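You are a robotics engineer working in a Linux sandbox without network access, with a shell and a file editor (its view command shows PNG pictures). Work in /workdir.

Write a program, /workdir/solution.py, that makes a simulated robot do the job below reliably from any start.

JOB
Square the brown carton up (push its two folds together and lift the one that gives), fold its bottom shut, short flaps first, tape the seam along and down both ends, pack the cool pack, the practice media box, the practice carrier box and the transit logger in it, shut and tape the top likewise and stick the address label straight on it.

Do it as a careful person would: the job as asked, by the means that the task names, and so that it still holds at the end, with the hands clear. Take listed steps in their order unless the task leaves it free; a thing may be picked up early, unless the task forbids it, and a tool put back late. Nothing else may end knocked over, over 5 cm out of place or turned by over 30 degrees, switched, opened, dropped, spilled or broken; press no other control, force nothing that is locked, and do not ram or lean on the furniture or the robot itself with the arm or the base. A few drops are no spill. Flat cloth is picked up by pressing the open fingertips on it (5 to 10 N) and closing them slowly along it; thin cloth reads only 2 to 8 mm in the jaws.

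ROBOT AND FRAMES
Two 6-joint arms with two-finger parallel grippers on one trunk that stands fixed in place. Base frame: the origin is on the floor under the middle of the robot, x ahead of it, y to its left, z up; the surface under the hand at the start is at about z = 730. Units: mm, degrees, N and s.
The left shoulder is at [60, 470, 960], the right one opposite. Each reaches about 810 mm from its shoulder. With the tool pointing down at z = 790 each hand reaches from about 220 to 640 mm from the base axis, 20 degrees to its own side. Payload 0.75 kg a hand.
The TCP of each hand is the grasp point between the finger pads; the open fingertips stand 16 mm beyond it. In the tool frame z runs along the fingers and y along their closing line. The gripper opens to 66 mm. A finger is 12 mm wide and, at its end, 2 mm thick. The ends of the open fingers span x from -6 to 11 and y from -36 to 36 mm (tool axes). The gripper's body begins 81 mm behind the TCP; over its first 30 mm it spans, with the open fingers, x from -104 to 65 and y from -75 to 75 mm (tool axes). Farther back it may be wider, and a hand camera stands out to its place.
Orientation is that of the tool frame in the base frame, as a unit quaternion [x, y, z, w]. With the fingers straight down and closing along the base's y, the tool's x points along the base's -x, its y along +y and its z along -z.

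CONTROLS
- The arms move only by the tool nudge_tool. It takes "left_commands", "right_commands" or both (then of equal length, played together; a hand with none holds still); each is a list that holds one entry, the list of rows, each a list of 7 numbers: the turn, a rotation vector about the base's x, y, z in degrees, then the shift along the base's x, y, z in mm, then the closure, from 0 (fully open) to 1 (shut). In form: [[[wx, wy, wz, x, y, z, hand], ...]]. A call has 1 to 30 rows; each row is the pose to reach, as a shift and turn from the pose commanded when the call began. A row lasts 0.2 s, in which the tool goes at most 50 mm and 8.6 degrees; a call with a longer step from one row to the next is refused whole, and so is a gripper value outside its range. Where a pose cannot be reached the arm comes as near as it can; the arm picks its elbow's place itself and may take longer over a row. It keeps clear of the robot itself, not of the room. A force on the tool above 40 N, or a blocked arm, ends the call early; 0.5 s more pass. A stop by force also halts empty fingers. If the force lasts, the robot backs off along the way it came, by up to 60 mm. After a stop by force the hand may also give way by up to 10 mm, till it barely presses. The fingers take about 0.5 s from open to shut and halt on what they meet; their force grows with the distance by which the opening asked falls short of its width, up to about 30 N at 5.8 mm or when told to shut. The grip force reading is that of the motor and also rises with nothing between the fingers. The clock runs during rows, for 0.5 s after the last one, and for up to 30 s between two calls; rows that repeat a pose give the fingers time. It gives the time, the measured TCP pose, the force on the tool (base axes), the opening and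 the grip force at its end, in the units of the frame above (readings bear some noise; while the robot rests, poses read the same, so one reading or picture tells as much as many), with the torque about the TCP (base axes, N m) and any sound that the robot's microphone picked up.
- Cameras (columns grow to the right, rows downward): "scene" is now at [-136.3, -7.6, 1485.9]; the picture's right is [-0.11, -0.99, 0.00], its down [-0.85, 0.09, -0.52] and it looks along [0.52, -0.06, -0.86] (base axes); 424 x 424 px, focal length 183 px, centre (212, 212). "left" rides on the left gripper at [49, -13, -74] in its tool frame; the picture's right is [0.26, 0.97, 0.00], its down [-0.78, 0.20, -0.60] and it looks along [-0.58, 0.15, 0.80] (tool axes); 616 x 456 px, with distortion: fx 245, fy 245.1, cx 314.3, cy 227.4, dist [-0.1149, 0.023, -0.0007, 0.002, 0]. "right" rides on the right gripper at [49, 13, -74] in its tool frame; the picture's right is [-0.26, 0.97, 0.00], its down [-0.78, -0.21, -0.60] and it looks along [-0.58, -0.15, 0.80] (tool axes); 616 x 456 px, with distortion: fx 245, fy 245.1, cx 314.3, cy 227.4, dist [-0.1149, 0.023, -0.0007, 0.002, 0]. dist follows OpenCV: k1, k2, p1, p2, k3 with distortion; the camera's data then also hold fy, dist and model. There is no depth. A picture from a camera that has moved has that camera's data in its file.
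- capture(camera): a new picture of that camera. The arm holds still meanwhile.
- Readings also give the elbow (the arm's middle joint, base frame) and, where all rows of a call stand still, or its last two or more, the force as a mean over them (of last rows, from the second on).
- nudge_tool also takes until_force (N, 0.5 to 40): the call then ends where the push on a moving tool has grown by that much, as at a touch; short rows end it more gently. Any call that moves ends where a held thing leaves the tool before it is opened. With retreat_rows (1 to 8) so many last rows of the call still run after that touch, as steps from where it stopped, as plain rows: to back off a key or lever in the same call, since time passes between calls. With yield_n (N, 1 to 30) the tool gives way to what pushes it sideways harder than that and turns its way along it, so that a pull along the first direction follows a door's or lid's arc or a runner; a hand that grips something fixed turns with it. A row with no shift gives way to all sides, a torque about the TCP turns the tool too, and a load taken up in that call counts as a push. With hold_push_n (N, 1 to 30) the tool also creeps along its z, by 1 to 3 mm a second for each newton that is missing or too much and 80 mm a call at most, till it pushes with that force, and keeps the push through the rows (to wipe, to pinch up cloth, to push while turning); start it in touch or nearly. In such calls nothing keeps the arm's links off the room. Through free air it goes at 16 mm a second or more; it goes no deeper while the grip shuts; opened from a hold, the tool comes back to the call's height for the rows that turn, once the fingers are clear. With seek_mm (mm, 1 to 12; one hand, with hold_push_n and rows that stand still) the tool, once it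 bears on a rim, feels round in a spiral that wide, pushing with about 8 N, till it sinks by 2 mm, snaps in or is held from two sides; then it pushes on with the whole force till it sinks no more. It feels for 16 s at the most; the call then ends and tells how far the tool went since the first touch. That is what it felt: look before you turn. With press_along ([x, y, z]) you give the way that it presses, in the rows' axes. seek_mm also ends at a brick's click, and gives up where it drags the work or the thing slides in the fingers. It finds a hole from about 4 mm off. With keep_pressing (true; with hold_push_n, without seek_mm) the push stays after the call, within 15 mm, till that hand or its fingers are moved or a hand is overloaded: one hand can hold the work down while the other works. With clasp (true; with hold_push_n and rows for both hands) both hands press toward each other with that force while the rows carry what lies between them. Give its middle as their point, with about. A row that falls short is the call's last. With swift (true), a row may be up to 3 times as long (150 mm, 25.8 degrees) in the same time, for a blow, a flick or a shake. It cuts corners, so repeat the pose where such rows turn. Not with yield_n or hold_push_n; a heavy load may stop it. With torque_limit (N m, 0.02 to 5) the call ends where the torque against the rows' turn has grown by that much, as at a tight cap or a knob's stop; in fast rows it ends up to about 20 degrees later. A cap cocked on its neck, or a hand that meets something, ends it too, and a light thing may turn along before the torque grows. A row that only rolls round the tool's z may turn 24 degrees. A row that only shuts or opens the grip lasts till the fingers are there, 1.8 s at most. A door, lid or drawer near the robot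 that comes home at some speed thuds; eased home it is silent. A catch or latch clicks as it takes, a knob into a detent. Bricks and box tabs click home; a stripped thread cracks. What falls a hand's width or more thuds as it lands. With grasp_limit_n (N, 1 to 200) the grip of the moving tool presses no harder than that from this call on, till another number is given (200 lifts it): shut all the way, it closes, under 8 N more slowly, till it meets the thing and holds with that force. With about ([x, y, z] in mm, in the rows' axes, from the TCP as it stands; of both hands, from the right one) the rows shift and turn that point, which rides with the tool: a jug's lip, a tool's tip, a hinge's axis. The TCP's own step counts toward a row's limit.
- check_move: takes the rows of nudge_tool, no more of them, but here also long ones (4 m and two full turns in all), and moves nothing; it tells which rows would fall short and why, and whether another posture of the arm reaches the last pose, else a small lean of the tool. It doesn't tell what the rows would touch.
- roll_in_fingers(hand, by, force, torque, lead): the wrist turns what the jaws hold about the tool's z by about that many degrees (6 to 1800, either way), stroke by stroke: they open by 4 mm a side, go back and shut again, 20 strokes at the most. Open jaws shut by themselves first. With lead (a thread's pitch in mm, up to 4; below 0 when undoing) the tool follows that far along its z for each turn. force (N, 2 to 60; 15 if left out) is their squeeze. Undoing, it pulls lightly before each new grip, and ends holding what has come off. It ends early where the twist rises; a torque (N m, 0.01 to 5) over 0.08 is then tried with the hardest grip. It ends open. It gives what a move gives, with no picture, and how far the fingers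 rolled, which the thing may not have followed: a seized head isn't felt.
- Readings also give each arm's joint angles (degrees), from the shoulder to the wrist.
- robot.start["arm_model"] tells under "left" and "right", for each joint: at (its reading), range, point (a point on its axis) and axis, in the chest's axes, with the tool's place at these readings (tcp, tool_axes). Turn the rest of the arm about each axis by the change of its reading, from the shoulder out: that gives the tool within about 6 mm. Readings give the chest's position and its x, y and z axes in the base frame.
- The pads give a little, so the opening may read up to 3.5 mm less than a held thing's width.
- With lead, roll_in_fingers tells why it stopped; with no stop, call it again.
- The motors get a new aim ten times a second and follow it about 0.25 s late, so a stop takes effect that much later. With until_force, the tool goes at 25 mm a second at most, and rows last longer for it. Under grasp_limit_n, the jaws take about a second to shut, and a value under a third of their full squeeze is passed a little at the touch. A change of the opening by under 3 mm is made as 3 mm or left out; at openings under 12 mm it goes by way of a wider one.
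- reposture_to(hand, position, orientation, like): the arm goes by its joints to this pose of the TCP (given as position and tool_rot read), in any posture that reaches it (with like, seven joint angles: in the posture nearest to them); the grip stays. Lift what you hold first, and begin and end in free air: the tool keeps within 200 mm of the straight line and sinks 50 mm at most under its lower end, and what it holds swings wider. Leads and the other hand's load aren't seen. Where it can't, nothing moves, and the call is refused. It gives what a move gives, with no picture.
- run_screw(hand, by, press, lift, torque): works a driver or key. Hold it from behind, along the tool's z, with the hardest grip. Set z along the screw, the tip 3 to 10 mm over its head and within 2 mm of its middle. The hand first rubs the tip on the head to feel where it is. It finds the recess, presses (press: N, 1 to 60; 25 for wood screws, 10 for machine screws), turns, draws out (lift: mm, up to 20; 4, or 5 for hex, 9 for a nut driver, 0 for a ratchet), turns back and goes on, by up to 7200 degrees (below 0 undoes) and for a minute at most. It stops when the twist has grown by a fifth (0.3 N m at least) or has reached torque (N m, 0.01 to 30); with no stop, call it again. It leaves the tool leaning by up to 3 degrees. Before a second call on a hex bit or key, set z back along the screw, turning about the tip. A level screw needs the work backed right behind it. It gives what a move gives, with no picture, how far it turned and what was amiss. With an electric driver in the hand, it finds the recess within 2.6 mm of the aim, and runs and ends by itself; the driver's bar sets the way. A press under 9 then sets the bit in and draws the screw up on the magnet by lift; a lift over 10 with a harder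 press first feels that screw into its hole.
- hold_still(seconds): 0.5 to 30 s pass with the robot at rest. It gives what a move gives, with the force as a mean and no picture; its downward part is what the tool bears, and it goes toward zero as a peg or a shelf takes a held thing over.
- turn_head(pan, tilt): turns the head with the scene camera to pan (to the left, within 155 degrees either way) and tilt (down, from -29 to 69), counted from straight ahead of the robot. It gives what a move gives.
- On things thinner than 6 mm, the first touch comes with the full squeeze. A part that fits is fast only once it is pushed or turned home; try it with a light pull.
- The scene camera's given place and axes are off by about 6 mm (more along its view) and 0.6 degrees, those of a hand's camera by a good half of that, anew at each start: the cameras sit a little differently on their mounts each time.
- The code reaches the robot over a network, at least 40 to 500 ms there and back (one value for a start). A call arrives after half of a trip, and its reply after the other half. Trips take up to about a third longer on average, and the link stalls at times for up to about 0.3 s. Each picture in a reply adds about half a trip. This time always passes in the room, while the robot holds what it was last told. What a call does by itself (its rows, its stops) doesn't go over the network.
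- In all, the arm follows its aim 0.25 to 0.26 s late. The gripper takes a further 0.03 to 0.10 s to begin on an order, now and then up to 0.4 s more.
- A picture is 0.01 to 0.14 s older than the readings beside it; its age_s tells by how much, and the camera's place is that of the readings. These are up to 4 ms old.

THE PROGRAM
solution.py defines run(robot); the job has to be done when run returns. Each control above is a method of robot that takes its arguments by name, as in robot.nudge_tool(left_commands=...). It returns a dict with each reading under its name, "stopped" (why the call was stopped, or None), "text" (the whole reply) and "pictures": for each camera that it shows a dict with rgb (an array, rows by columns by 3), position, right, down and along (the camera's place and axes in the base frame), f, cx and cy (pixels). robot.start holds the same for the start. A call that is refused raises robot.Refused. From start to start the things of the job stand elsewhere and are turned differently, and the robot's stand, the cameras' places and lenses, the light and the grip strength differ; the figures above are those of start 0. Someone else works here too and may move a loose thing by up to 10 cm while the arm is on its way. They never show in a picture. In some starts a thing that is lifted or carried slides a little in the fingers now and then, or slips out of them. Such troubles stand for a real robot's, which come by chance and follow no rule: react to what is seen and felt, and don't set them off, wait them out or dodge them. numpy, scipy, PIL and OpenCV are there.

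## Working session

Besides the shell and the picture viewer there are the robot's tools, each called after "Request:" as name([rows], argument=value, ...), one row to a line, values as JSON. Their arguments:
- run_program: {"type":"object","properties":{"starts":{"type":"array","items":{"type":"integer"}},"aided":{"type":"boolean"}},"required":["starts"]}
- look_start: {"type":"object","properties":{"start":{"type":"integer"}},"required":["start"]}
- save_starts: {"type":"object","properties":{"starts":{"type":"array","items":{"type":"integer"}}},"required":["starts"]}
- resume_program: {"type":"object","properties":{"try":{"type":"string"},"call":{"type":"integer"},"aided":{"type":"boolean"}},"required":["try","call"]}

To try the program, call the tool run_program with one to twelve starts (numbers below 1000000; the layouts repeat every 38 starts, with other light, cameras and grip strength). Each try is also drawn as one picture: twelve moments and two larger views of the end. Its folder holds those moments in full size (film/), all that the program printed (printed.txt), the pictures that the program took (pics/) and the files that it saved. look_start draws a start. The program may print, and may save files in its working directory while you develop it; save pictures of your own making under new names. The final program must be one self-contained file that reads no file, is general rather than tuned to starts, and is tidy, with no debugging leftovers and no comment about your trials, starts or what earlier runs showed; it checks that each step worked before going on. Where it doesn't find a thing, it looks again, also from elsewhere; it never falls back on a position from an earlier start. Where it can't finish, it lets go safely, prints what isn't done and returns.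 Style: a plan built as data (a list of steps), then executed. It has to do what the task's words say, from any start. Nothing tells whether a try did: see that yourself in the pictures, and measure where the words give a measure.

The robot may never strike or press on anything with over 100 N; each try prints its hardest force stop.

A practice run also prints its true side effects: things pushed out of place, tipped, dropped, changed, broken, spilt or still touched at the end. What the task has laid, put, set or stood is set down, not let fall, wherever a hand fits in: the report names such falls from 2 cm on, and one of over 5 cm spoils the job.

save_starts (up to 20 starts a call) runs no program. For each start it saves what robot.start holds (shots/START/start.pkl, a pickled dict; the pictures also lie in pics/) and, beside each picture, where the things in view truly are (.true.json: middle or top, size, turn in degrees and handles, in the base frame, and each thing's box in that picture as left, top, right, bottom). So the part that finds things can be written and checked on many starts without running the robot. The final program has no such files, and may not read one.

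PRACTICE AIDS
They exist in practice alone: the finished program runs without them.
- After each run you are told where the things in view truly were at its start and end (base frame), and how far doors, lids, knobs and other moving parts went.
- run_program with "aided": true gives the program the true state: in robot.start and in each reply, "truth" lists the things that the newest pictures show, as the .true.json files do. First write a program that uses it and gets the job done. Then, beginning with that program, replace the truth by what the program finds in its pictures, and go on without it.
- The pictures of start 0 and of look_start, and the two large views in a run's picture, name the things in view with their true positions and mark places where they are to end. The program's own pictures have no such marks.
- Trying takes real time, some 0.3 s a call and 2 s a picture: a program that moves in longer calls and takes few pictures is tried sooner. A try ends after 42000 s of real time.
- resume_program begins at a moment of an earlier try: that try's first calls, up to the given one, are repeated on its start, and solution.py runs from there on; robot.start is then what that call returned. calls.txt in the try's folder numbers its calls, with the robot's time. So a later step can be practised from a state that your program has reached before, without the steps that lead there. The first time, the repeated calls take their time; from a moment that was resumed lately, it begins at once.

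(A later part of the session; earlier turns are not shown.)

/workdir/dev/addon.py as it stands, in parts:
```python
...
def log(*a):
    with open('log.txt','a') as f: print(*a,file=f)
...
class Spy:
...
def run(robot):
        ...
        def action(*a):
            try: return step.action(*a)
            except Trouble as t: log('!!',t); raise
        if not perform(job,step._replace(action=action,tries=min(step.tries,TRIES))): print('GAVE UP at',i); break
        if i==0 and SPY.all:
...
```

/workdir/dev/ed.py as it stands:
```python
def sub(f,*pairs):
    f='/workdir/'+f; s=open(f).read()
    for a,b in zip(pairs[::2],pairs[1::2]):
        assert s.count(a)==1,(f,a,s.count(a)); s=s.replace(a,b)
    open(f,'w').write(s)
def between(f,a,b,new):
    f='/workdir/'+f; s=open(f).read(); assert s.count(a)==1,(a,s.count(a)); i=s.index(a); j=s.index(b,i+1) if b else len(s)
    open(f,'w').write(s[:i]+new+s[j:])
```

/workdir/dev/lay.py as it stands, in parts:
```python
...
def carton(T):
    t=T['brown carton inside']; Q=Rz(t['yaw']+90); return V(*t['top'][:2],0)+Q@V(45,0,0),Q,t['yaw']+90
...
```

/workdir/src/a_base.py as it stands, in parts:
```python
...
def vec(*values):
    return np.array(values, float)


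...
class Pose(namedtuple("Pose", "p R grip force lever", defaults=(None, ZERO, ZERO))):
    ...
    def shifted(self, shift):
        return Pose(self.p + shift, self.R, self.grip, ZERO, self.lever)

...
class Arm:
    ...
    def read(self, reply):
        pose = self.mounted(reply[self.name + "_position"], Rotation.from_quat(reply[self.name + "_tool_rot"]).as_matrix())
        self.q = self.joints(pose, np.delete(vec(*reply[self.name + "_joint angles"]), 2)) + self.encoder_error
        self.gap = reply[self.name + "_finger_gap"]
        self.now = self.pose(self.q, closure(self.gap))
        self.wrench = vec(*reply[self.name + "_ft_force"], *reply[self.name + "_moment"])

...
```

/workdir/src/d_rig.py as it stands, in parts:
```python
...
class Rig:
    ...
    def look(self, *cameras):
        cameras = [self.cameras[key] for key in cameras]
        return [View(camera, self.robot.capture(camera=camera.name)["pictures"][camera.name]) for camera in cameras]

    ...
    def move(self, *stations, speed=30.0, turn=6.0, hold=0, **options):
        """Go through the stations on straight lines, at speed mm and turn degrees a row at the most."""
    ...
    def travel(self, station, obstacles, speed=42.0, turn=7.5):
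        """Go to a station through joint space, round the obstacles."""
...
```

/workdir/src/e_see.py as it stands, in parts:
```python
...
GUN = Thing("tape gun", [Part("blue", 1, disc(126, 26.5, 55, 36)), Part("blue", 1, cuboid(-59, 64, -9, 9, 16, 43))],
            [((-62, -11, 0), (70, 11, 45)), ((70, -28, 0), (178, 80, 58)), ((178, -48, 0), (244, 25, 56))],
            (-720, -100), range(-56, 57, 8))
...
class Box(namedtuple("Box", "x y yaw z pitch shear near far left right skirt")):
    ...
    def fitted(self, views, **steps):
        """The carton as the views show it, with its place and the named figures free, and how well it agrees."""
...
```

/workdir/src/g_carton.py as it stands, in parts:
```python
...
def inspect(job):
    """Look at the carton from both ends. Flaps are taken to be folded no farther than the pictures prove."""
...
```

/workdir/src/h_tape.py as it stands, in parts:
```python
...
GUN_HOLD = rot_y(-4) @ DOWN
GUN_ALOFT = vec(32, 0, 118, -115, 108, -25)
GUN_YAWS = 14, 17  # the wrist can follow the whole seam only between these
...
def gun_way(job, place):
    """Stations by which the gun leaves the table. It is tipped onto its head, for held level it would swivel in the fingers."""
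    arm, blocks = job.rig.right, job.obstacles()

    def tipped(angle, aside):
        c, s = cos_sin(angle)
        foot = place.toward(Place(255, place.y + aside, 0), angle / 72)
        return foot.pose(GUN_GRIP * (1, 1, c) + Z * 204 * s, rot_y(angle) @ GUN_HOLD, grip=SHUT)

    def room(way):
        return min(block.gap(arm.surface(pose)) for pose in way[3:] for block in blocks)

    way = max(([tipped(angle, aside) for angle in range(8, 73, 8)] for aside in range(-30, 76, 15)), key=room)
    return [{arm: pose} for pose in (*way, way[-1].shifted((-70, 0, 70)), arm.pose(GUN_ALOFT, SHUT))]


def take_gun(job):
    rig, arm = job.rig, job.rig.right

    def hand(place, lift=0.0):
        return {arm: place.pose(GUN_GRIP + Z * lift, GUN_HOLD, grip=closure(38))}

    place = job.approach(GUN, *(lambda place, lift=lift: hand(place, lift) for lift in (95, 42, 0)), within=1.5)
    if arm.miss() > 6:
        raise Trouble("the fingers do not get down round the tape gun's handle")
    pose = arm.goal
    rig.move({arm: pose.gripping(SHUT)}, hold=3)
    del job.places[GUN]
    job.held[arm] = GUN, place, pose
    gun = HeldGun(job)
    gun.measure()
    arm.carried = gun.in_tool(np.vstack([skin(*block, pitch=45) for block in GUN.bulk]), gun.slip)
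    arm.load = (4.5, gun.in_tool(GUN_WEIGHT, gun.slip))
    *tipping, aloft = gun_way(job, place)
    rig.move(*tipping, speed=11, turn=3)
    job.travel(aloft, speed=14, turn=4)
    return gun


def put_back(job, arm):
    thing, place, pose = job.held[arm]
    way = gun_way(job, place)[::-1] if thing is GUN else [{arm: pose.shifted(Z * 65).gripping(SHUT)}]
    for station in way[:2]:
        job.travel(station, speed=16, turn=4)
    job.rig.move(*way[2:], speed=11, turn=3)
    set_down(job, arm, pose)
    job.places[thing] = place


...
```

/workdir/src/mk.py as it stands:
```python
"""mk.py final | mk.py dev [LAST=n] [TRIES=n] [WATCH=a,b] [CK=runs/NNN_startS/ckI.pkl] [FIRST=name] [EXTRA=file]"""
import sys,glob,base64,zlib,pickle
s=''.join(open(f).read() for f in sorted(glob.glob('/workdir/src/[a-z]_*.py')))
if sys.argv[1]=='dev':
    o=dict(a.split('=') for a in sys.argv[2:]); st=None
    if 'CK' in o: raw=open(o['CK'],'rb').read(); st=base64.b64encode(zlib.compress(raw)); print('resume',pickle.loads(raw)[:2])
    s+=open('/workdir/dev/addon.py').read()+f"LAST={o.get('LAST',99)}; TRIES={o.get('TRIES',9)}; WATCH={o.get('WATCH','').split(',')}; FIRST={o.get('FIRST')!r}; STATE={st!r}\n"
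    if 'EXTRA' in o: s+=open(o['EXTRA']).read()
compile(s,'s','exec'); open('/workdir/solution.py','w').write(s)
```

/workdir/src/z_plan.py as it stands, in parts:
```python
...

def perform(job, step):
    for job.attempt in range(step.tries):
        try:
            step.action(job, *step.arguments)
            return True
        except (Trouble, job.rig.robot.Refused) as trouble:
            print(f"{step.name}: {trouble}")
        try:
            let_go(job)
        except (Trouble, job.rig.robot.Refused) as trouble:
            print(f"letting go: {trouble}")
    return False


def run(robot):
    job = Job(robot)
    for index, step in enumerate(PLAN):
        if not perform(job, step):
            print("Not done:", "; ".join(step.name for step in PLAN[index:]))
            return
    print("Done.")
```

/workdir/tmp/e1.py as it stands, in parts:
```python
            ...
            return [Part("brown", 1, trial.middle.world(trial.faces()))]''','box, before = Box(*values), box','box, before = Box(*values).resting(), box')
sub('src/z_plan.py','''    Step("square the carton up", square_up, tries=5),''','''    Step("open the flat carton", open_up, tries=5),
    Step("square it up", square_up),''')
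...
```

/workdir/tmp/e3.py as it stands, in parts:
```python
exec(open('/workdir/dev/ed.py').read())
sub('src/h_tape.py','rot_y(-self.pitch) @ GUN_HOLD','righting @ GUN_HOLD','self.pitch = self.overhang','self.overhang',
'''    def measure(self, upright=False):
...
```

```bash
cd /workdir && cat > tmp/e4.py <<'E'
exec(open('/workdir/dev/ed.py').read())
sub('src/h_tape.py','vec(32, 0, 118, -115, 108, -25)','vec(43, -18, 122, -104, 116, -10)','shifted((-70, 0, 70))','shifted((-105, 0, 86))',
'    job.travel(aloft, speed=14, turn=4)','    rig.travel(aloft, [], speed=14, turn=4)',
'''    for station in way[:2]:
        job.travel(station, speed=16, turn=4)
    job.rig.move(*way[2:], speed=11, turn=3)
''','''    job.travel(way[0], speed=16, turn=4)
    if thing is GUN:
        job.rig.travel(way[1], [], speed=16, turn=4)
        job.rig.move(*way[2:], speed=11, turn=3)
''')
between('src/z_plan.py','def perform(','def run(','''def take_stock(job):
    """See what has become of the carton."""
    if job.box:
        job.box = job.box.fitted(job.rig.look("scene", *job.rig.arms), shear=4)[0]
        if not job.box.pitch and not job.held:
            inspect(job)


def succeeds(name, action, *arguments):
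    try:
        action(*arguments)
    except Exception as trouble:  # whatever has gone wrong, the hands have to let go
        print(f"{name}: {trouble}")
        return False
    return True


def perform(job, step):
    for job.attempt in range(step.tries):
        if succeeds(step.name, step.action, job, *step.arguments):
            return True
        if succeeds("letting go", let_go, job) or succeeds("letting go", let_go, job):
            succeeds("looking again", take_stock, job)
    return False


''')
sub('dev/addon.py',"            except Trouble as t: log('!!',t); raise","            except Trouble as t: log('!!',t); raise\n            except Exception: import traceback; log('!!',traceback.format_exc()); raise")
E
python3 tmp/e4.py; for sl in 0 7; do echo SLIP $sl; SLIP=$sl python3 dev/dry.py "[0,4,13,18]" 1: | grep -vE "^(pick|buckle|slide_flat|stand_up|fold_|set_down|move_aside|open_up|square_up)|elbow|level"; done; python3 src/mk.py dev TRIES=3 WATCH=up_the_end,land,down_the_end,square_up,stick_label; df -h /workdir | tail -1
```

```text
SLIP 0
0 931; 4 951; 13 949; 18 901; 
take_gun:163 r margin 4:2 0:3 13:3 18:3 n4
put_back:173 r margin 4:2 0:3 13:3 18:3 n4
turn_over:207 r tape 0:2 13:2 18:2 n3
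turn_over:210 r tape 0:2 13:2 18:2 n3
spread_flaps:255 l box 0:6 4:6 13:6 18:6 n4
spread_flaps:255 r box 0:6 4:6 13:6 18:6 n4
slide_box:189 r tape 0:2 13:2 18:2 n3
slide_box:190 r tape 0:2 13:2 18:2 n3
take_label:55 r address 0:0 4:3 13:3 18:3 n4
take_gun:164 r margin 4:2 13:3 18:3 n3
take_gun:151 r box 18:4 n1
take_gun:155 r box 18:4 n1
inspect:227 r address 18:3 n1
SLIP 7
0 931; 4 951; 13 949; 18 901; 
take_gun:163 r margin 4:2 0:3 13:3 18:3 n4
put_back:173 r margin 4:2 0:3 13:3 18:3 n4
turn_over:207 r tape 0:2 13:2 18:2 n3
turn_over:210 r tape 0:2 13:2 18:2 n3
spread_flaps:255 l box 0:6 4:6 13:6 18:6 n4
spread_flaps:255 r box 0:6 4:6 13:6 18:6 n4
slide_box:189 r tape 0:2 13:2 18:2 n3
slide_box:190 r tape 0:2 13:2 18:2 n3
take_label:55 r address 0:0 4:3 13:3 18:3 n4
take_gun:164 r margin 4:2 13:3 18:3 n3
take_gun:151 r box 18:4 n1
take_gun:155 r box 18:4 n1
inspect:227 r address 18:3 n1
/dev/vda        252G  2.3G   79G   3% /
```

Request:
run_program(starts=[4,5,9,11,12,13,14,15,16,17], aided=true)

```text
start 4: the program ran to its end; ended at 263 s after 200 calls; force stops 1, the hardest at 53 N; side effects: course logger on the floor; picture: runs/099_start4/film.png
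truly, at the start (base frame, mm): brown carton middle [361.0, -67.0, 732.0], turned -65.0 degrees; cool pack middle [531.0, 209.0, 742.0], turned 166.0 degrees; brown carton inside top [320.0, -85.0, 808.0], turned -65.0 degrees; practice media box middle [310.0, 238.0, 749.0], turned -97.0 degrees; practice carrier box middle [313.0, 119.0, 743.0], turned -5.0 degrees; transit logger middle [442.0, 319.0, 739.0], turned 2.0 degrees; address label middle [398.0, -625.0, 806.0], turned -56.0 degrees; brown carton back wall middle [423.0, -203.0, 741.0], turned to 178.0 degrees (shut 90.0, open 0.0); brown carton back bottom flap middle [343.0, -240.0, 741.0], turned to 0.0 degrees (shut 90.0, open 0.0); brown carton back top flap middle [504.0, -166.0, 741.0], turned to 0.0 degrees (shut 90.0, open 0.0); brown carton front bottom flap middle [280.0, -104.0, 732.0], turned to 0.0 degrees (shut 90.0, open 0.0); brown carton left wall middle [346.0, -35.0, 738.0], turned to 2.0 degrees (shut 90.0, open 0.0); brown carton left top flap middle [423.0, 1.0, 738.0], turned to 0.0 degrees (shut 90.0, open 0.0); brown carton left bottom flap middle [269.0, -70.0, 738.0], turned to 0.0 degrees (shut 90.0, open 0.0); brown carton front top flap middle [442.0, -30.0, 732.0], turned to 0.0 degrees (shut 90.0, open 0.0); blue tape gun middle [455.0, -434.0, 759.0], turned 0.0 degrees
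truly, at the end (base frame, mm): cool pack middle [443.0, 415.0, 742.0], turned 177.0 degrees; brown carton inside top [341.0, 277.0, 808.0], turned -91.0 degrees; practice media box middle [555.0, 315.0, 749.0], turned 92.0 degrees; practice carrier box middle [324.0, 409.0, 743.0], turned 0.0 degrees; address label middle [398.0, -625.0, 806.0], turned -56.0 degrees; brown carton left bottom flap middle [302.0, 329.0, 780.0], turned to 0.0 degrees (shut 90.0, open 0.0); brown carton left wall middle [387.0, 327.0, 780.0], turned to 36.9 degrees (shut 90.0, open 0.0); brown carton left top flap middle [472.0, 326.0, 780.0], turned to 0.0 degrees (shut 90.0, open 0.0); blue tape gun middle [455.0, -434.0, 759.0], turned 0.0 degrees; brown carton back wall middle [383.0, 156.0, 826.0], turned to 143.1 degrees (shut 90.0, open 0.0); brown carton back bottom flap middle [294.0, 158.0, 826.0], turned to 0.0 degrees (shut 90.0, open 0.0); label feeder middle [420.0, -610.0, 767.0], turned -56.0 degrees; brown carton front bottom flap middle [297.0, 278.0, 732.0], turned to 0.5 degrees (shut 90.0, open 0.0); brown carton back top flap middle [472.0, 154.0, 826.0], turned to 0.0 degrees (shut 90.0, open 0.0); brown carton front top flap middle [474.0, 274.0, 732.0], turned to 0.2 degrees (shut 90.0, open 0.0); brown carton right bottom flap middle [297.0, 107.0, 777.0], turned to 0.0 degrees (shut 90.0, open 0.0)
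truly, parts that move: brown carton back wall turns from 90 (shut) to 0 (open) degrees: 178 at the start, 91.1 to 178 on the way, 143.1 at the end; brown carton back bottom flap turns from 90 (shut) to 0 (open) degrees: 0 at the start, 0 to 0 on the way, 0 at the end; brown carton back top flap turns from 90 (shut) to 0 (open) degrees: 0 at the start, 0 to 0 on the way, 0 at the end; brown carton front bottom flap turns from 90 (shut) to 0 (open) degrees: 0 at the start, 0 to 0.6 on the way, 0.5 at the end; brown carton left wall turns from 90 (shut) to 0 (open) degrees: 2 at the start, 2 to 88.9 on the way, 36.9 at the end; brown carton left top flap turns from 90 (shut) to 0 (open) degrees: 0 at the start, 0 to 0 on the way, 0 at the end; brown carton left bottom flap turns from 90 (shut) to 0 (open) degrees: 0 at the start, 0 to 0 on the way, 0 at the end; brown carton front top flap turns from 90 (shut) to 0 (open) degrees: 0 at the start, 0 to 0.2 on the way, 0.2 at the end
square it up: the carton sprang back out of square
square it up: the carton sprang back out of square
square it up: stopped in row 2 (left hand): the force on the tool passed its limit at 53 N
GAVE UP at 2

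start 5: the program ran to its end; ended at 1196 s after 658 calls; force stops 0; side effects: none; picture: runs/099_start5/film.png
truly, at the start (base frame, mm): brown carton middle [395.0, 20.0, 732.0], turned -128.0 degrees; cool pack middle [336.0, 263.0, 742.0], turned 77.0 degrees; brown carton inside top [360.0, 47.0, 808.0], turned -128.0 degrees; practice media box middle [299.0, 378.0, 749.0], turned -179.0 degrees; practice carrier box middle [446.0, 400.0, 743.0], turned 143.0 degrees; transit logger middle [549.0, 200.0, 739.0], turned 53.0 degrees; address label middle [340.0, -515.0, 806.0], turned -71.0 degrees; brown carton back wall middle [304.0, -99.0, 741.0], turned to 178.0 degrees (shut 90.0, open 0.0); brown carton left wall middle [417.0, 47.0, 738.0], turned to 2.0 degrees (shut 90.0, open 0.0); brown carton back top flap middle [374.0, -153.0, 741.0], turned to 0.0 degrees (shut 90.0, open 0.0); brown carton back bottom flap middle [233.0, -45.0, 741.0], turned to 0.0 degrees (shut 90.0, open 0.0); brown carton front top flap middle [466.0, -35.0, 732.0], turned to 0.0 degrees (shut 90.0, open 0.0); brown carton front bottom flap middle [325.0, 74.0, 732.0], turned to 0.0 degrees (shut 90.0, open 0.0); brown carton left top flap middle [484.0, -4.0, 738.0], turned to 0.0 degrees (shut 90.0, open 0.0); brown carton left bottom flap middle [349.0, 99.0, 738.0], turned to 0.0 degrees (shut 90.0, open 0.0); blue tape gun middle [441.0, -334.0, 759.0], turned 3.0 degrees
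truly, at the end (base frame, mm): brown carton middle [345.0, -139.0, 856.0], turned -75.0 degrees; cool pack middle [575.0, 380.0, 742.0], turned 90.0 degrees; brown carton inside top [419.0, -119.0, 901.0], turned -75.0 degrees; practice media box middle [299.0, 378.0, 749.0], turned -179.0 degrees; practice carrier box middle [446.0, 400.0, 743.0], turned 143.0 degrees; transit logger middle [551.0, 276.0, 739.0], turned 180.0 degrees; address label middle [340.0, -515.0, 806.0], turned -71.0 degrees; brown carton left wall middle [390.0, -12.0, 856.0], turned to 88.6 degrees (shut 90.0, open 0.0); brown carton left bottom flap middle [399.0, -49.0, 903.0], turned to 90.0 degrees (shut 90.0, open 0.0); brown carton right bottom flap middle [440.0, -191.0, 903.0], turned to 90.0 degrees (shut 90.0, open 0.0); brown carton right wall middle [450.0, -228.0, 856.0], turned to 88.6 degrees (shut 90.0, open 0.0); blue tape gun middle [447.0, -331.0, 759.0], turned 5.0 degrees; brown carton front bottom flap middle [382.0, -129.0, 907.0], turned to 90.2 degrees (shut 90.0, open 0.0); brown carton back bottom flap middle [458.0, -112.0, 907.0], turned to 90.3 degrees (shut 90.0, open 0.0); brown carton left top flap middle [390.0, -13.0, 771.0], turned to 0.0 degrees (shut 90.0, open 0.0); brown carton right top flap middle [449.0, -228.0, 771.0], turned to -0.1 degrees (shut 90.0, open 0.0)
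truly, parts that move: brown carton back wall turns from 90 (shut) to 0 (open) degrees: 178 at the start, 45 to 178 on the way, 91.4 at the end; brown carton left wall turns from 90 (shut) to 0 (open) degrees: 2 at the start, 2 to 135 on the way, 88.6 at the end; brown carton back top flap turns from 90 (shut) to 0 (open) degrees: 0 at the start, -0.4 to 5.5 on the way, 0.9 at the end; brown carton back bottom flap turns from 90 (shut) to 0 (open) degrees: 0 at the start, 0 to 90.3 on the way, 90.3 at the end; brown carton front top flap turns from 90 (shut) to 0 (open) degrees: 0 at the start, -11 to 2.9 on the way, -0.1 at the end; brown carton front bottom flap turns from 90 (shut) to 0 (open) degrees: 0 at the start, -0.3 to 90.3 on the way, 90.2 at the end; brown carton left top flap turns from 90 (shut) to 0 (open) degrees: 0 at the start, 0 to 0 on the way, 0 at the end; brown carton left bottom flap turns from 90 (shut) to 0 (open) degrees: 0 at the start, 0 to 108.4 on the way, 90 at the end
open the flat carton: neither fold gave
tape the bottom: the tape has gaps
tape the bottom: the tape has gaps
tape the bottom: no tape comes off the gun
GAVE UP at 7

start 9: the program ran to its end; ended at 267 s after 174 calls; force stops 2, the hardest at 40 N; side effects: none; picture: runs/099_start9/film.png
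truly, at the start (base frame, mm): brown carton middle [435.0, -31.0, 732.0], turned -120.0 degrees; cool pack middle [320.0, 210.0, 742.0], turned -83.0 degrees; brown carton inside top [396.0, -8.0, 808.0], turned -120.0 degrees; practice media box middle [487.0, 405.0, 749.0], turned -81.0 degrees; practice carrier box middle [431.0, 213.0, 743.0], turned -57.0 degrees; transit logger middle [633.0, 275.0, 739.0], turned -65.0 degrees; address label middle [419.0, -577.0, 806.0], turned -114.0 degrees; brown carton back bottom flap middle [283.0, -116.0, 741.0], turned to 0.0 degrees (shut 90.0, open 0.0); brown carton back wall middle [360.0, -160.0, 741.0], turned to 178.0 degrees (shut 90.0, open 0.0); brown carton back top flap middle [437.0, -205.0, 741.0], turned to 0.0 degrees (shut 90.0, open 0.0); brown carton front bottom flap middle [358.0, 14.0, 732.0], turned to 0.0 degrees (shut 90.0, open 0.0); brown carton left bottom flap middle [379.0, 42.0, 738.0], turned to 0.0 degrees (shut 90.0, open 0.0); brown carton left wall middle [453.0, 0.0, 738.0], turned to 2.0 degrees (shut 90.0, open 0.0); brown carton front top flap middle [512.0, -75.0, 732.0], turned to 0.0 degrees (shut 90.0, open 0.0); brown carton left top flap middle [526.0, -43.0, 738.0], turned to 0.0 degrees (shut 90.0, open 0.0); blue tape gun middle [473.0, -366.0, 759.0], turned 24.0 degrees
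truly, at the end (base frame, mm): brown carton middle [421.0, 251.0, 732.0], turned -99.0 degrees; cool pack middle [531.0, 375.0, 742.0], turned -12.0 degrees; brown carton inside top [377.0, 258.0, 808.0], turned -99.0 degrees; practice media box middle [499.0, 456.0, 749.0], turned -98.0 degrees; practice carrier box middle [342.0, 396.0, 743.0], turned -6.0 degrees; transit logger middle [633.0, 275.0, 739.0], turned -65.0 degrees; address label middle [419.0, -577.0, 806.0], turned -114.0 degrees; brown carton left bottom flap middle [345.0, 311.0, 775.0], turned to 0.4 degrees (shut 90.0, open 0.0); brown carton left wall middle [429.0, 298.0, 776.0], turned to 32.5 degrees (shut 90.0, open 0.0); label feeder middle [443.0, -588.0, 767.0], turned -114.0 degrees; brown carton left top flap middle [513.0, 284.0, 776.0], turned to 0.0 degrees (shut 90.0, open 0.0); brown carton front bottom flap middle [333.0, 265.0, 732.0], turned to 0.8 degrees (shut 90.0, open 0.0); brown carton back bottom flap middle [313.0, 140.0, 816.0], turned to 0.0 degrees (shut 90.0, open 0.0); blue tape gun middle [473.0, -366.0, 759.0], turned 24.0 degrees; brown carton back wall middle [401.0, 126.0, 816.0], turned to 147.5 degrees (shut 90.0, open 0.0); brown carton front top flap middle [509.0, 237.0, 732.0], turned to 0.3 degrees (shut 90.0, open 0.0)
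truly, parts that move: brown carton back bottom flap turns from 90 (shut) to 0 (open) degrees: 0 at the start, 0 to 0 on the way, 0 at the end; brown carton back wall turns from 90 (shut) to 0 (open) degrees: 178 at the start, 94.8 to 178 on the way, 147.5 at the end; brown carton back top flap turns from 90 (shut) to 0 (open) degrees: 0 at the start, 0 to 0 on the way, 0 at the end; brown carton front bottom flap turns from 90 (shut) to 0 (open) degrees: 0 at the start, 0 to 0.8 on the way, 0.8 at the end; brown carton left bottom flap turns from 90 (shut) to 0 (open) degrees: 0 at the start, 0 to 0.4 on the way, 0.4 at the end; brown carton left wall turns from 90 (shut) to 0 (open) degrees: 2 at the start, 2 to 85.2 on the way, 32.5 at the end; brown carton front top flap turns from 90 (shut) to 0 (open) degrees: 0 at the start, 0 to 0.3 on the way, 0.3 at the end; brown carton left top flap turns from 90 (shut) to 0 (open) degrees: 0 at the start, 0 to 0 on the way, 0 at the end
square it up: the carton sprang back out of square
square it up: stopped in row 4 (left hand): the force on the tool passed its limit at 40 N
square it up: stopped in row 5 (left hand): the force on the tool passed its limit at 40 N
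GAVE UP at 2

start 11: the program ran to its end; ended at 622 s after 398 calls; force stops 6, the hardest at 40 N; side effects: none; picture: runs/099_start11/film.png
truly, at the start (base frame, mm): brown carton middle [478.0, 42.0, 732.0], turned -100.0 degrees; cool pack middle [552.0, 251.0, 742.0], turned -129.0 degrees; brown carton inside top [434.0, 50.0, 808.0], turned -100.0 degrees; practice media box middle [282.0, 371.0, 749.0], turned 99.0 degrees; practice carrier box middle [327.0, 278.0, 743.0], turned -9.0 degrees; transit logger middle [401.0, 369.0, 739.0], turned -120.0 degrees; address label middle [375.0, -485.0, 806.0], turned -90.0 degrees; brown carton back bottom flap middle [364.0, -90.0, 741.0], turned to 0.0 degrees (shut 90.0, open 0.0); brown carton back wall middle [452.0, -106.0, 741.0], turned to 178.0 degrees (shut 90.0, open 0.0); brown carton front bottom flap middle [391.0, 57.0, 732.0], turned to 0.0 degrees (shut 90.0, open 0.0); brown carton left bottom flap middle [401.0, 91.0, 738.0], turned to 0.0 degrees (shut 90.0, open 0.0); brown carton back top flap middle [539.0, -121.0, 741.0], turned to 0.0 degrees (shut 90.0, open 0.0); brown carton left wall middle [484.0, 76.0, 738.0], turned to 2.0 degrees (shut 90.0, open 0.0); brown carton front top flap middle [565.0, 26.0, 732.0], turned to 0.0 degrees (shut 90.0, open 0.0); brown carton left top flap middle [568.0, 61.0, 738.0], turned to 0.0 degrees (shut 90.0, open 0.0); blue tape gun middle [444.0, -341.0, 759.0], turned 10.0 degrees
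truly, at the end (base frame, mm): brown carton middle [448.0, -221.0, 856.0], turned -39.0 degrees; cool pack middle [572.0, 271.0, 742.0], turned -1.0 degrees; brown carton inside top [496.0, -161.0, 901.0], turned -39.0 degrees; practice media box middle [573.0, 368.0, 749.0], turned 0.0 degrees; practice carrier box middle [469.0, 304.0, 743.0], turned 90.0 degrees; transit logger middle [401.0, 369.0, 739.0], turned -120.0 degrees; address label middle [375.0, -485.0, 806.0], turned -90.0 degrees; brown carton right bottom flap middle [555.0, -208.0, 903.0], turned to 89.9 degrees (shut 90.0, open 0.0); brown carton front bottom flap middle [472.0, -191.0, 907.0], turned to 90.2 degrees (shut 90.0, open 0.0); brown carton right wall middle [585.0, -232.0, 856.0], turned to 88.8 degrees (shut 90.0, open 0.0); brown carton left bottom flap middle [440.0, -116.0, 903.0], turned to 89.9 degrees (shut 90.0, open 0.0); brown carton left wall middle [411.0, -91.0, 856.0], turned to 88.8 degrees (shut 90.0, open 0.0); brown carton back bottom flap middle [523.0, -133.0, 907.0], turned to 90.2 degrees (shut 90.0, open 0.0); brown carton right top flap middle [584.0, -232.0, 772.0], turned to 0.0 degrees (shut 90.0, open 0.0); brown carton back wall middle [547.0, -103.0, 856.0], turned to 91.2 degrees (shut 90.0, open 0.0); blue tape gun middle [447.0, -341.0, 759.0], turned 10.0 degrees
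truly, parts that move: brown carton back bottom flap turns from 90 (shut) to 0 (open) degrees: 0 at the start, 0 to 90.3 on the way, 90.2 at the end; brown carton back wall turns from 90 (shut) to 0 (open) degrees: 178 at the start, 45 to 178 on the way, 91.2 at the end; brown carton front bottom flap turns from 90 (shut) to 0 (open) degrees: 0 at the start, 0 to 90.3 on the way, 90.2 at the end; brown carton left bottom flap turns from 90 (shut) to 0 (open) degrees: 0 at the start, 0 to 108.4 on the way, 89.9 at the end; brown carton back top flap turns from 90 (shut) to 0 (open) degrees: 0 at the start, -2.5 to 5.5 on the way, 1.3 at the end; brown carton left wall turns from 90 (shut) to 0 (open) degrees: 2 at the start, 2 to 135 on the way, 88.8 at the end; brown carton front top flap turns from 90 (shut) to 0 (open) degrees: 0 at the start, -3.5 to 1.3 on the way, 0.1 at the end; brown carton left top flap turns from 90 (shut) to 0 (open) degrees: 0 at the start, 0 to 0 on the way, -0 at the end
tape the bottom: stopped in row 10 (right hand): the force on the tool passed its limit at 40 N
letting go: stopped in row 4 (right hand): the force on the tool passed its limit at 40 N
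letting go: stopped in row 4 (right hand): the force on the tool passed its limit at 40 N
tape the bottom: stopped in row 4 (right hand): the force on the tool passed its limit at 40 N
tape the bottom: things keep moving
GAVE UP at 7

start 12: the program ran to its end; ended at 998 s after 603 calls; force stops 0; side effects: none; picture: runs/099_start12/film.png
truly, at the start (base frame, mm): brown carton middle [450.0, 0.0, 732.0], turned -79.0 degrees; cool pack middle [350.0, 183.0, 742.0], turned 159.0 degrees; brown carton inside top [407.0, -9.0, 808.0], turned -79.0 degrees; practice media box middle [310.0, 442.0, 749.0], turned 176.0 degrees; practice carrier box middle [433.0, 270.0, 743.0], turned 9.0 degrees; transit logger middle [589.0, 255.0, 739.0], turned 14.0 degrees; address label middle [348.0, -574.0, 806.0], turned -91.0 degrees; brown carton left bottom flap middle [360.0, 18.0, 738.0], turned to 0.0 degrees (shut 90.0, open 0.0); brown carton front bottom flap middle [363.0, -17.0, 732.0], turned to 0.0 degrees (shut 90.0, open 0.0); brown carton back bottom flap middle [392.0, -164.0, 741.0], turned to 0.0 degrees (shut 90.0, open 0.0); brown carton left wall middle [443.0, 34.0, 738.0], turned to 2.0 degrees (shut 90.0, open 0.0); brown carton left top flap middle [527.0, 51.0, 738.0], turned to 0.0 degrees (shut 90.0, open 0.0); brown carton back wall middle [479.0, -147.0, 741.0], turned to 178.0 degrees (shut 90.0, open 0.0); brown carton front top flap middle [537.0, 17.0, 732.0], turned to 0.0 degrees (shut 90.0, open 0.0); brown carton back top flap middle [567.0, -130.0, 741.0], turned to 0.0 degrees (shut 90.0, open 0.0)
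truly, at the end (base frame, mm): brown carton middle [331.0, -145.0, 856.0], turned -75.0 degrees; cool pack middle [564.0, 380.0, 742.0], turned -134.0 degrees; brown carton inside top [405.0, -125.0, 901.0], turned -75.0 degrees; practice media box middle [310.0, 442.0, 749.0], turned 176.0 degrees; practice carrier box middle [466.0, 442.0, 743.0], turned 0.0 degrees; transit logger middle [589.0, 255.0, 739.0], turned 14.0 degrees; address label middle [348.0, -574.0, 806.0], turned -91.0 degrees; brown carton left wall middle [376.0, -17.0, 856.0], turned to 89.6 degrees (shut 90.0, open 0.0); brown carton right wall middle [435.0, -233.0, 856.0], turned to 89.6 degrees (shut 90.0, open 0.0); brown carton right bottom flap middle [425.0, -196.0, 903.0], turned to 90.0 degrees (shut 90.0, open 0.0); brown carton left bottom flap middle [386.0, -54.0, 903.0], turned to 90.0 degrees (shut 90.0, open 0.0); brown carton front bottom flap middle [368.0, -135.0, 907.0], turned to 90.2 degrees (shut 90.0, open 0.0); brown carton left top flap middle [376.0, -17.0, 772.0], turned to 0.0 degrees (shut 90.0, open 0.0); brown carton back bottom flap middle [443.0, -115.0, 907.0], turned to 90.3 degrees (shut 90.0, open 0.0); brown carton right top flap middle [435.0, -233.0, 772.0], turned to -0.0 degrees (shut 90.0, open 0.0); blue tape gun middle [511.0, -359.0, 759.0], turned 19.0 degrees
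truly, parts that move: brown carton left bottom flap turns from 90 (shut) to 0 (open) degrees: 0 at the start, 0 to 108.7 on the way, 90 at the end; brown carton front bottom flap turns from 90 (shut) to 0 (open) degrees: 0 at the start, 0 to 90.3 on the way, 90.2 at the end; brown carton back bottom flap turns from 90 (shut) to 0 (open) degrees: 0 at the start, 0 to 90.3 on the way, 90.3 at the end; brown carton left wall turns from 90 (shut) to 0 (open) degrees: 2 at the start, 2 to 135 on the way, 89.6 at the end; brown carton left top flap turns from 90 (shut) to 0 (open) degrees: 0 at the start, 0 to 0 on the way, 0 at the end; brown carton back wall turns from 90 (shut) to 0 (open) degrees: 178 at the start, 45 to 178 on the way, 90.4 at the end; brown carton front top flap turns from 90 (shut) to 0 (open) degrees: 0 at the start, -2.2 to 2.4 on the way, -0.4 at the end; brown carton back top flap turns from 90 (shut) to 0 (open) degrees: 0 at the start, -0.4 to 7.7 on the way, 2 at the end
tape the bottom: the tape has gaps
tape the bottom: the tape has gaps
tape the bottom: the tape has gaps
GAVE UP at 7

start 13: the program ran to its end; ended at 885 s after 599 calls; force stops 4, the hardest at 44 N; side effects: none; picture: runs/099_start13/film.png
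truly, at the start (base frame, mm): brown carton middle [370.0, 35.0, 732.0], turned -90.0 degrees; cool pack middle [318.0, 259.0, 742.0], turned 113.0 degrees; brown carton inside top [325.0, 35.0, 808.0], turned -90.0 degrees; practice media box middle [284.0, 453.0, 749.0], turned -33.0 degrees; practice carrier box middle [514.0, 202.0, 743.0], turned -33.0 degrees; transit logger middle [403.0, 440.0, 739.0], turned 143.0 degrees; address label middle [325.0, -485.0, 806.0], turned -90.0 degrees; brown carton left wall middle [370.0, 70.0, 738.0], turned to 2.0 degrees (shut 90.0, open 0.0); brown carton back wall middle [370.0, -115.0, 741.0], turned to 178.0 degrees (shut 90.0, open 0.0); brown carton front bottom flap middle [281.0, 35.0, 732.0], turned to 0.0 degrees (shut 90.0, open 0.0); brown carton left bottom flap middle [285.0, 70.0, 738.0], turned to 0.0 degrees (shut 90.0, open 0.0); brown carton back bottom flap middle [281.0, -115.0, 741.0], turned to 0.0 degrees (shut 90.0, open 0.0); brown carton front top flap middle [459.0, 35.0, 732.0], turned to 0.0 degrees (shut 90.0, open 0.0); brown carton left top flap middle [455.0, 70.0, 738.0], turned to 0.0 degrees (shut 90.0, open 0.0); brown carton back top flap middle [459.0, -115.0, 741.0], turned to 0.0 degrees (shut 90.0, open 0.0); blue tape gun middle [394.0, -341.0, 759.0], turned 10.0 degrees
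truly, at the end (base frame, mm): brown carton middle [412.0, -193.0, 856.0], turned -51.0 degrees; cool pack middle [550.0, 285.0, 742.0], turned 90.0 degrees; brown carton inside top [472.0, -145.0, 901.0], turned -51.0 degrees; practice media box middle [284.0, 453.0, 749.0], turned -33.0 degrees; practice carrier box middle [530.0, 437.0, 743.0], turned 89.0 degrees; transit logger middle [403.0, 440.0, 739.0], turned 143.0 degrees; address label middle [325.0, -485.0, 806.0], turned -90.0 degrees; brown carton left bottom flap middle [426.0, -90.0, 903.0], turned to 89.9 degrees (shut 90.0, open 0.0); brown carton right bottom flap middle [520.0, -204.0, 903.0], turned to 89.9 degrees (shut 90.0, open 0.0); brown carton left wall middle [403.0, -59.0, 856.0], turned to 88.4 degrees (shut 90.0, open 0.0); brown carton right wall middle [543.0, -234.0, 856.0], turned to 88.4 degrees (shut 90.0, open 0.0); brown carton front bottom flap middle [442.0, -169.0, 907.0], turned to 90.1 degrees (shut 90.0, open 0.0); brown carton back bottom flap middle [504.0, -124.0, 907.0], turned to 90.2 degrees (shut 90.0, open 0.0); brown carton back wall middle [534.0, -101.0, 856.0], turned to 91.6 degrees (shut 90.0, open 0.0); brown carton left top flap middle [403.0, -59.0, 772.0], turned to 0.0 degrees (shut 90.0, open 0.0); brown carton right top flap middle [543.0, -234.0, 772.0], turned to -0.0 degrees (shut 90.0, open 0.0)
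truly, parts that move: brown carton left wall turns from 90 (shut) to 0 (open) degrees: 2 at the start, 2 to 135 on the way, 88.4 at the end; brown carton back wall turns from 90 (shut) to 0 (open) degrees: 178 at the start, 45 to 178 on the way, 91.6 at the end; brown carton front bottom flap turns from 90 (shut) to 0 (open) degrees: 0 at the start, 0 to 90.3 on the way, 90.1 at the end; brown carton left bottom flap turns from 90 (shut) to 0 (open) degrees: 0 at the start, 0 to 108.5 on the way, 89.9 at the end; brown carton back bottom flap turns from 90 (shut) to 0 (open) degrees: 0 at the start, -0.1 to 90.3 on the way, 90.2 at the end; brown carton front top flap turns from 90 (shut) to 0 (open) degrees: 0 at the start, -1.2 to 4.8 on the way, 0.1 at the end; brown carton left top flap turns from 90 (shut) to 0 (open) degrees: 0 at the start, 0 to 0 on the way, 0 at the end; brown carton back top flap turns from 90 (shut) to 0 (open) degrees: 0 at the start, -0.7 to 2.3 on the way, -0.7 at the end
tape the bottom: no tape comes off the gun
letting go: stopped in row 4 (right hand): the force on the tool passed its limit at 44 N
tape the bottom: the carton does not slide to its spot
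tape the bottom: no tape comes off the gun
looking again: a pose was out of reach
GAVE UP at 7

start 14: the program ran to its end; ended at 315 s after 206 calls; force stops 1, the hardest at 40 N; side effects: none; picture: runs/099_start14/film.png
truly, at the start (base frame, mm): brown carton middle [463.0, -82.0, 732.0], turned -86.0 degrees; cool pack middle [310.0, 312.0, 742.0], turned -128.0 degrees; brown carton inside top [418.0, -85.0, 808.0], turned -86.0 degrees; practice media box middle [458.0, 332.0, 749.0], turned -142.0 degrees; practice carrier box middle [512.0, 125.0, 743.0], turned -79.0 degrees; transit logger middle [331.0, 84.0, 739.0], turned 100.0 degrees; address label middle [426.0, -641.0, 806.0], turned -54.0 degrees; brown carton front bottom flap middle [374.0, -88.0, 732.0], turned to 0.0 degrees (shut 90.0, open 0.0); brown carton left bottom flap middle [376.0, -52.0, 738.0], turned to 0.0 degrees (shut 90.0, open 0.0); brown carton back bottom flap middle [384.0, -237.0, 741.0], turned to 0.0 degrees (shut 90.0, open 0.0); brown carton left wall middle [461.0, -47.0, 738.0], turned to 2.0 degrees (shut 90.0, open 0.0); brown carton back wall middle [473.0, -231.0, 741.0], turned to 178.0 degrees (shut 90.0, open 0.0); brown carton left top flap middle [545.0, -41.0, 738.0], turned to 0.0 degrees (shut 90.0, open 0.0); brown carton front top flap middle [552.0, -76.0, 732.0], turned to 0.0 degrees (shut 90.0, open 0.0); brown carton back top flap middle [561.0, -226.0, 741.0], turned to 0.0 degrees (shut 90.0, open 0.0); blue tape gun middle [437.0, -417.0, 759.0], turned 10.0 degrees
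truly, at the end (base frame, mm): cool pack middle [303.0, 406.0, 742.0], turned 178.0 degrees; brown carton inside top [349.0, 264.0, 809.0], turned -91.0 degrees; practice media box middle [447.0, 423.0, 749.0], turned -142.0 degrees; practice carrier box middle [574.0, 266.0, 743.0], turned -64.0 degrees; transit logger middle [509.0, 390.0, 739.0], turned 179.0 degrees; address label middle [426.0, -641.0, 806.0], turned -54.0 degrees; blue tape gun middle [437.0, -417.0, 759.0], turned 10.0 degrees; brown carton left wall middle [394.0, 299.0, 738.0], turned to 2.0 degrees (shut 90.0, open 0.0); brown carton left bottom flap middle [309.0, 300.0, 738.0], turned to 0.4 degrees (shut 90.0, open 0.0); brown carton front bottom flap middle [305.0, 265.0, 732.0], turned to -0.0 degrees (shut 90.0, open 0.0); label feeder middle [447.0, -626.0, 767.0], turned -54.0 degrees; brown carton left top flap middle [479.0, 298.0, 738.0], turned to 0.3 degrees (shut 90.0, open 0.0); brown carton front top flap middle [483.0, 263.0, 732.0], turned to 0.1 degrees (shut 90.0, open 0.0); brown carton back wall middle [393.0, 114.0, 741.0], turned to 178.0 degrees (shut 90.0, open 0.0); brown carton back bottom flap middle [304.0, 115.0, 741.0], turned to 0.5 degrees (shut 90.0, open 0.0); brown carton back top flap middle [482.0, 113.0, 741.0], turned to 0.5 degrees (shut 90.0, open 0.0)
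truly, parts that move: brown carton front bottom flap turns from 90 (shut) to 0 (open) degrees: 0 at the start, -0.1 to 0.1 on the way, -0 at the end; brown carton left bottom flap turns from 90 (shut) to 0 (open) degrees: 0 at the start, 0 to 0.4 on the way, 0.4 at the end; brown carton back bottom flap turns from 90 (shut) to 0 (open) degrees: 0 at the start, 0 to 0.5 on the way, 0.5 at the end; brown carton left wall turns from 90 (shut) to 0 (open) degrees: 2 at the start, 2 to 2.1 on the way, 2 at the end; brown carton back wall turns from 90 (shut) to 0 (open) degrees: 178 at the start, 178 to 178 on the way, 178 at the end; brown carton left top flap turns from 90 (shut) to 0 (open) degrees: 0 at the start, -0.2 to 0.3 on the way, 0.3 at the end; brown carton front top flap turns from 90 (shut) to 0 (open) degrees: 0 at the start, 0 to 0.5 on the way, 0.1 at the end; brown carton back top flap turns from 90 (shut) to 0 (open) degrees: 0 at the start, 0 to 0.5 on the way, 0.5 at the end
open the flat carton: neither fold gave
square it up: the carton sprang back out of square
square it up: the carton sprang back out of square
square it up: stopped in row 3 (left hand): the force on the tool passed its limit at 40 N
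GAVE UP at 2

start 15: the program ran to its end; ended at 925 s after 660 calls; force stops 3, the hardest at 40 N; side effects: none; picture: runs/099_start15/film.png
truly, at the start (base frame, mm): brown carton middle [470.0, -11.0, 732.0], turned -105.0 degrees; cool pack middle [563.0, 246.0, 742.0], turned 115.0 degrees; brown carton inside top [427.0, 1.0, 808.0], turned -105.0 degrees; practice media box middle [370.0, 288.0, 749.0], turned -113.0 degrees; practice carrier box middle [413.0, 179.0, 743.0], turned -146.0 degrees; transit logger middle [265.0, 219.0, 739.0], turned 67.0 degrees; address label middle [375.0, -535.0, 806.0], turned -90.0 degrees; brown carton back bottom flap middle [346.0, -133.0, 741.0], turned to 0.0 degrees (shut 90.0, open 0.0); brown carton back wall middle [432.0, -156.0, 741.0], turned to 178.0 degrees (shut 90.0, open 0.0); brown carton front bottom flap middle [385.0, 12.0, 732.0], turned to 0.0 degrees (shut 90.0, open 0.0); brown carton left bottom flap middle [397.0, 45.0, 738.0], turned to 0.0 degrees (shut 90.0, open 0.0); brown carton left wall middle [479.0, 23.0, 738.0], turned to 2.0 degrees (shut 90.0, open 0.0); brown carton back top flap middle [518.0, -178.0, 741.0], turned to 0.0 degrees (shut 90.0, open 0.0); brown carton front top flap middle [556.0, -34.0, 732.0], turned to 0.0 degrees (shut 90.0, open 0.0); brown carton left top flap middle [561.0, 1.0, 738.0], turned to 0.0 degrees (shut 90.0, open 0.0); blue tape gun middle [444.0, -391.0, 759.0], turned 10.0 degrees
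truly, at the end (base frame, mm): brown carton middle [342.0, -139.0, 856.0], turned -69.0 degrees; cool pack middle [563.0, 246.0, 742.0], turned 115.0 degrees; brown carton inside top [414.0, -112.0, 901.0], turned -69.0 degrees; practice media box middle [433.0, 317.0, 749.0], turned 2.0 degrees; practice carrier box middle [328.0, 294.0, 743.0], turned -44.0 degrees; transit logger middle [450.0, 251.0, 739.0], turned 1.0 degrees; address label middle [375.0, -535.0, 806.0], turned -90.0 degrees; brown carton right wall middle [454.0, -218.0, 856.0], turned to 88.7 degrees (shut 90.0, open 0.0); brown carton right bottom flap middle [441.0, -182.0, 903.0], turned to 90.0 degrees (shut 90.0, open 0.0); brown carton left wall middle [375.0, -8.0, 856.0], turned to 88.7 degrees (shut 90.0, open 0.0); brown carton left bottom flap middle [387.0, -44.0, 903.0], turned to 90.0 degrees (shut 90.0, open 0.0); brown carton back bottom flap middle [451.0, -101.0, 907.0], turned to 90.3 degrees (shut 90.0, open 0.0); brown carton front bottom flap middle [378.0, -125.0, 907.0], turned to 90.2 degrees (shut 90.0, open 0.0); brown carton left top flap middle [375.0, -8.0, 772.0], turned to -0.0 degrees (shut 90.0, open 0.0); brown carton right top flap middle [454.0, -218.0, 772.0], turned to 0.0 degrees (shut 90.0, open 0.0); blue tape gun middle [454.0, -390.0, 759.0], turned 10.0 degrees
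truly, parts that move: brown carton back bottom flap turns from 90 (shut) to 0 (open) degrees: 0 at the start, 0 to 90.3 on the way, 90.3 at the end; brown carton back wall turns from 90 (shut) to 0 (open) degrees: 178 at the start, 45 to 178 on the way, 91.3 at the end; brown carton front bottom flap turns from 90 (shut) to 0 (open) degrees: 0 at the start, 0 to 90.3 on the way, 90.2 at the end; brown carton left bottom flap turns from 90 (shut) to 0 (open) degrees: 0 at the start, 0 to 108.5 on the way, 90 at the end; brown carton left wall turns from 90 (shut) to 0 (open) degrees: 2 at the start, 2 to 135 on the way, 88.7 at the end; brown carton back top flap turns from 90 (shut) to 0 (open) degrees: 0 at the start, -1 to 2.3 on the way, 0.2 at the end; brown carton front top flap turns from 90 (shut) to 0 (open) degrees: 0 at the start, -1.9 to 5.8 on the way, 0.4 at the end; brown carton left top flap turns from 90 (shut) to 0 (open) degrees: 0 at the start, 0 to 0 on the way, -0 at the end
tape the bottom: the tape has gaps
tape the bottom: no tape comes off the gun
letting go: stopped in row 4 (right hand): the force on the tool passed its limit at 40 N
tape the bottom: the tape has gaps
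GAVE UP at 7

start 16: the program ran to its end; ended at 1050 s after 721 calls; force stops 2, the hardest at 40 N; side effects: none; picture: runs/099_start16/film.png
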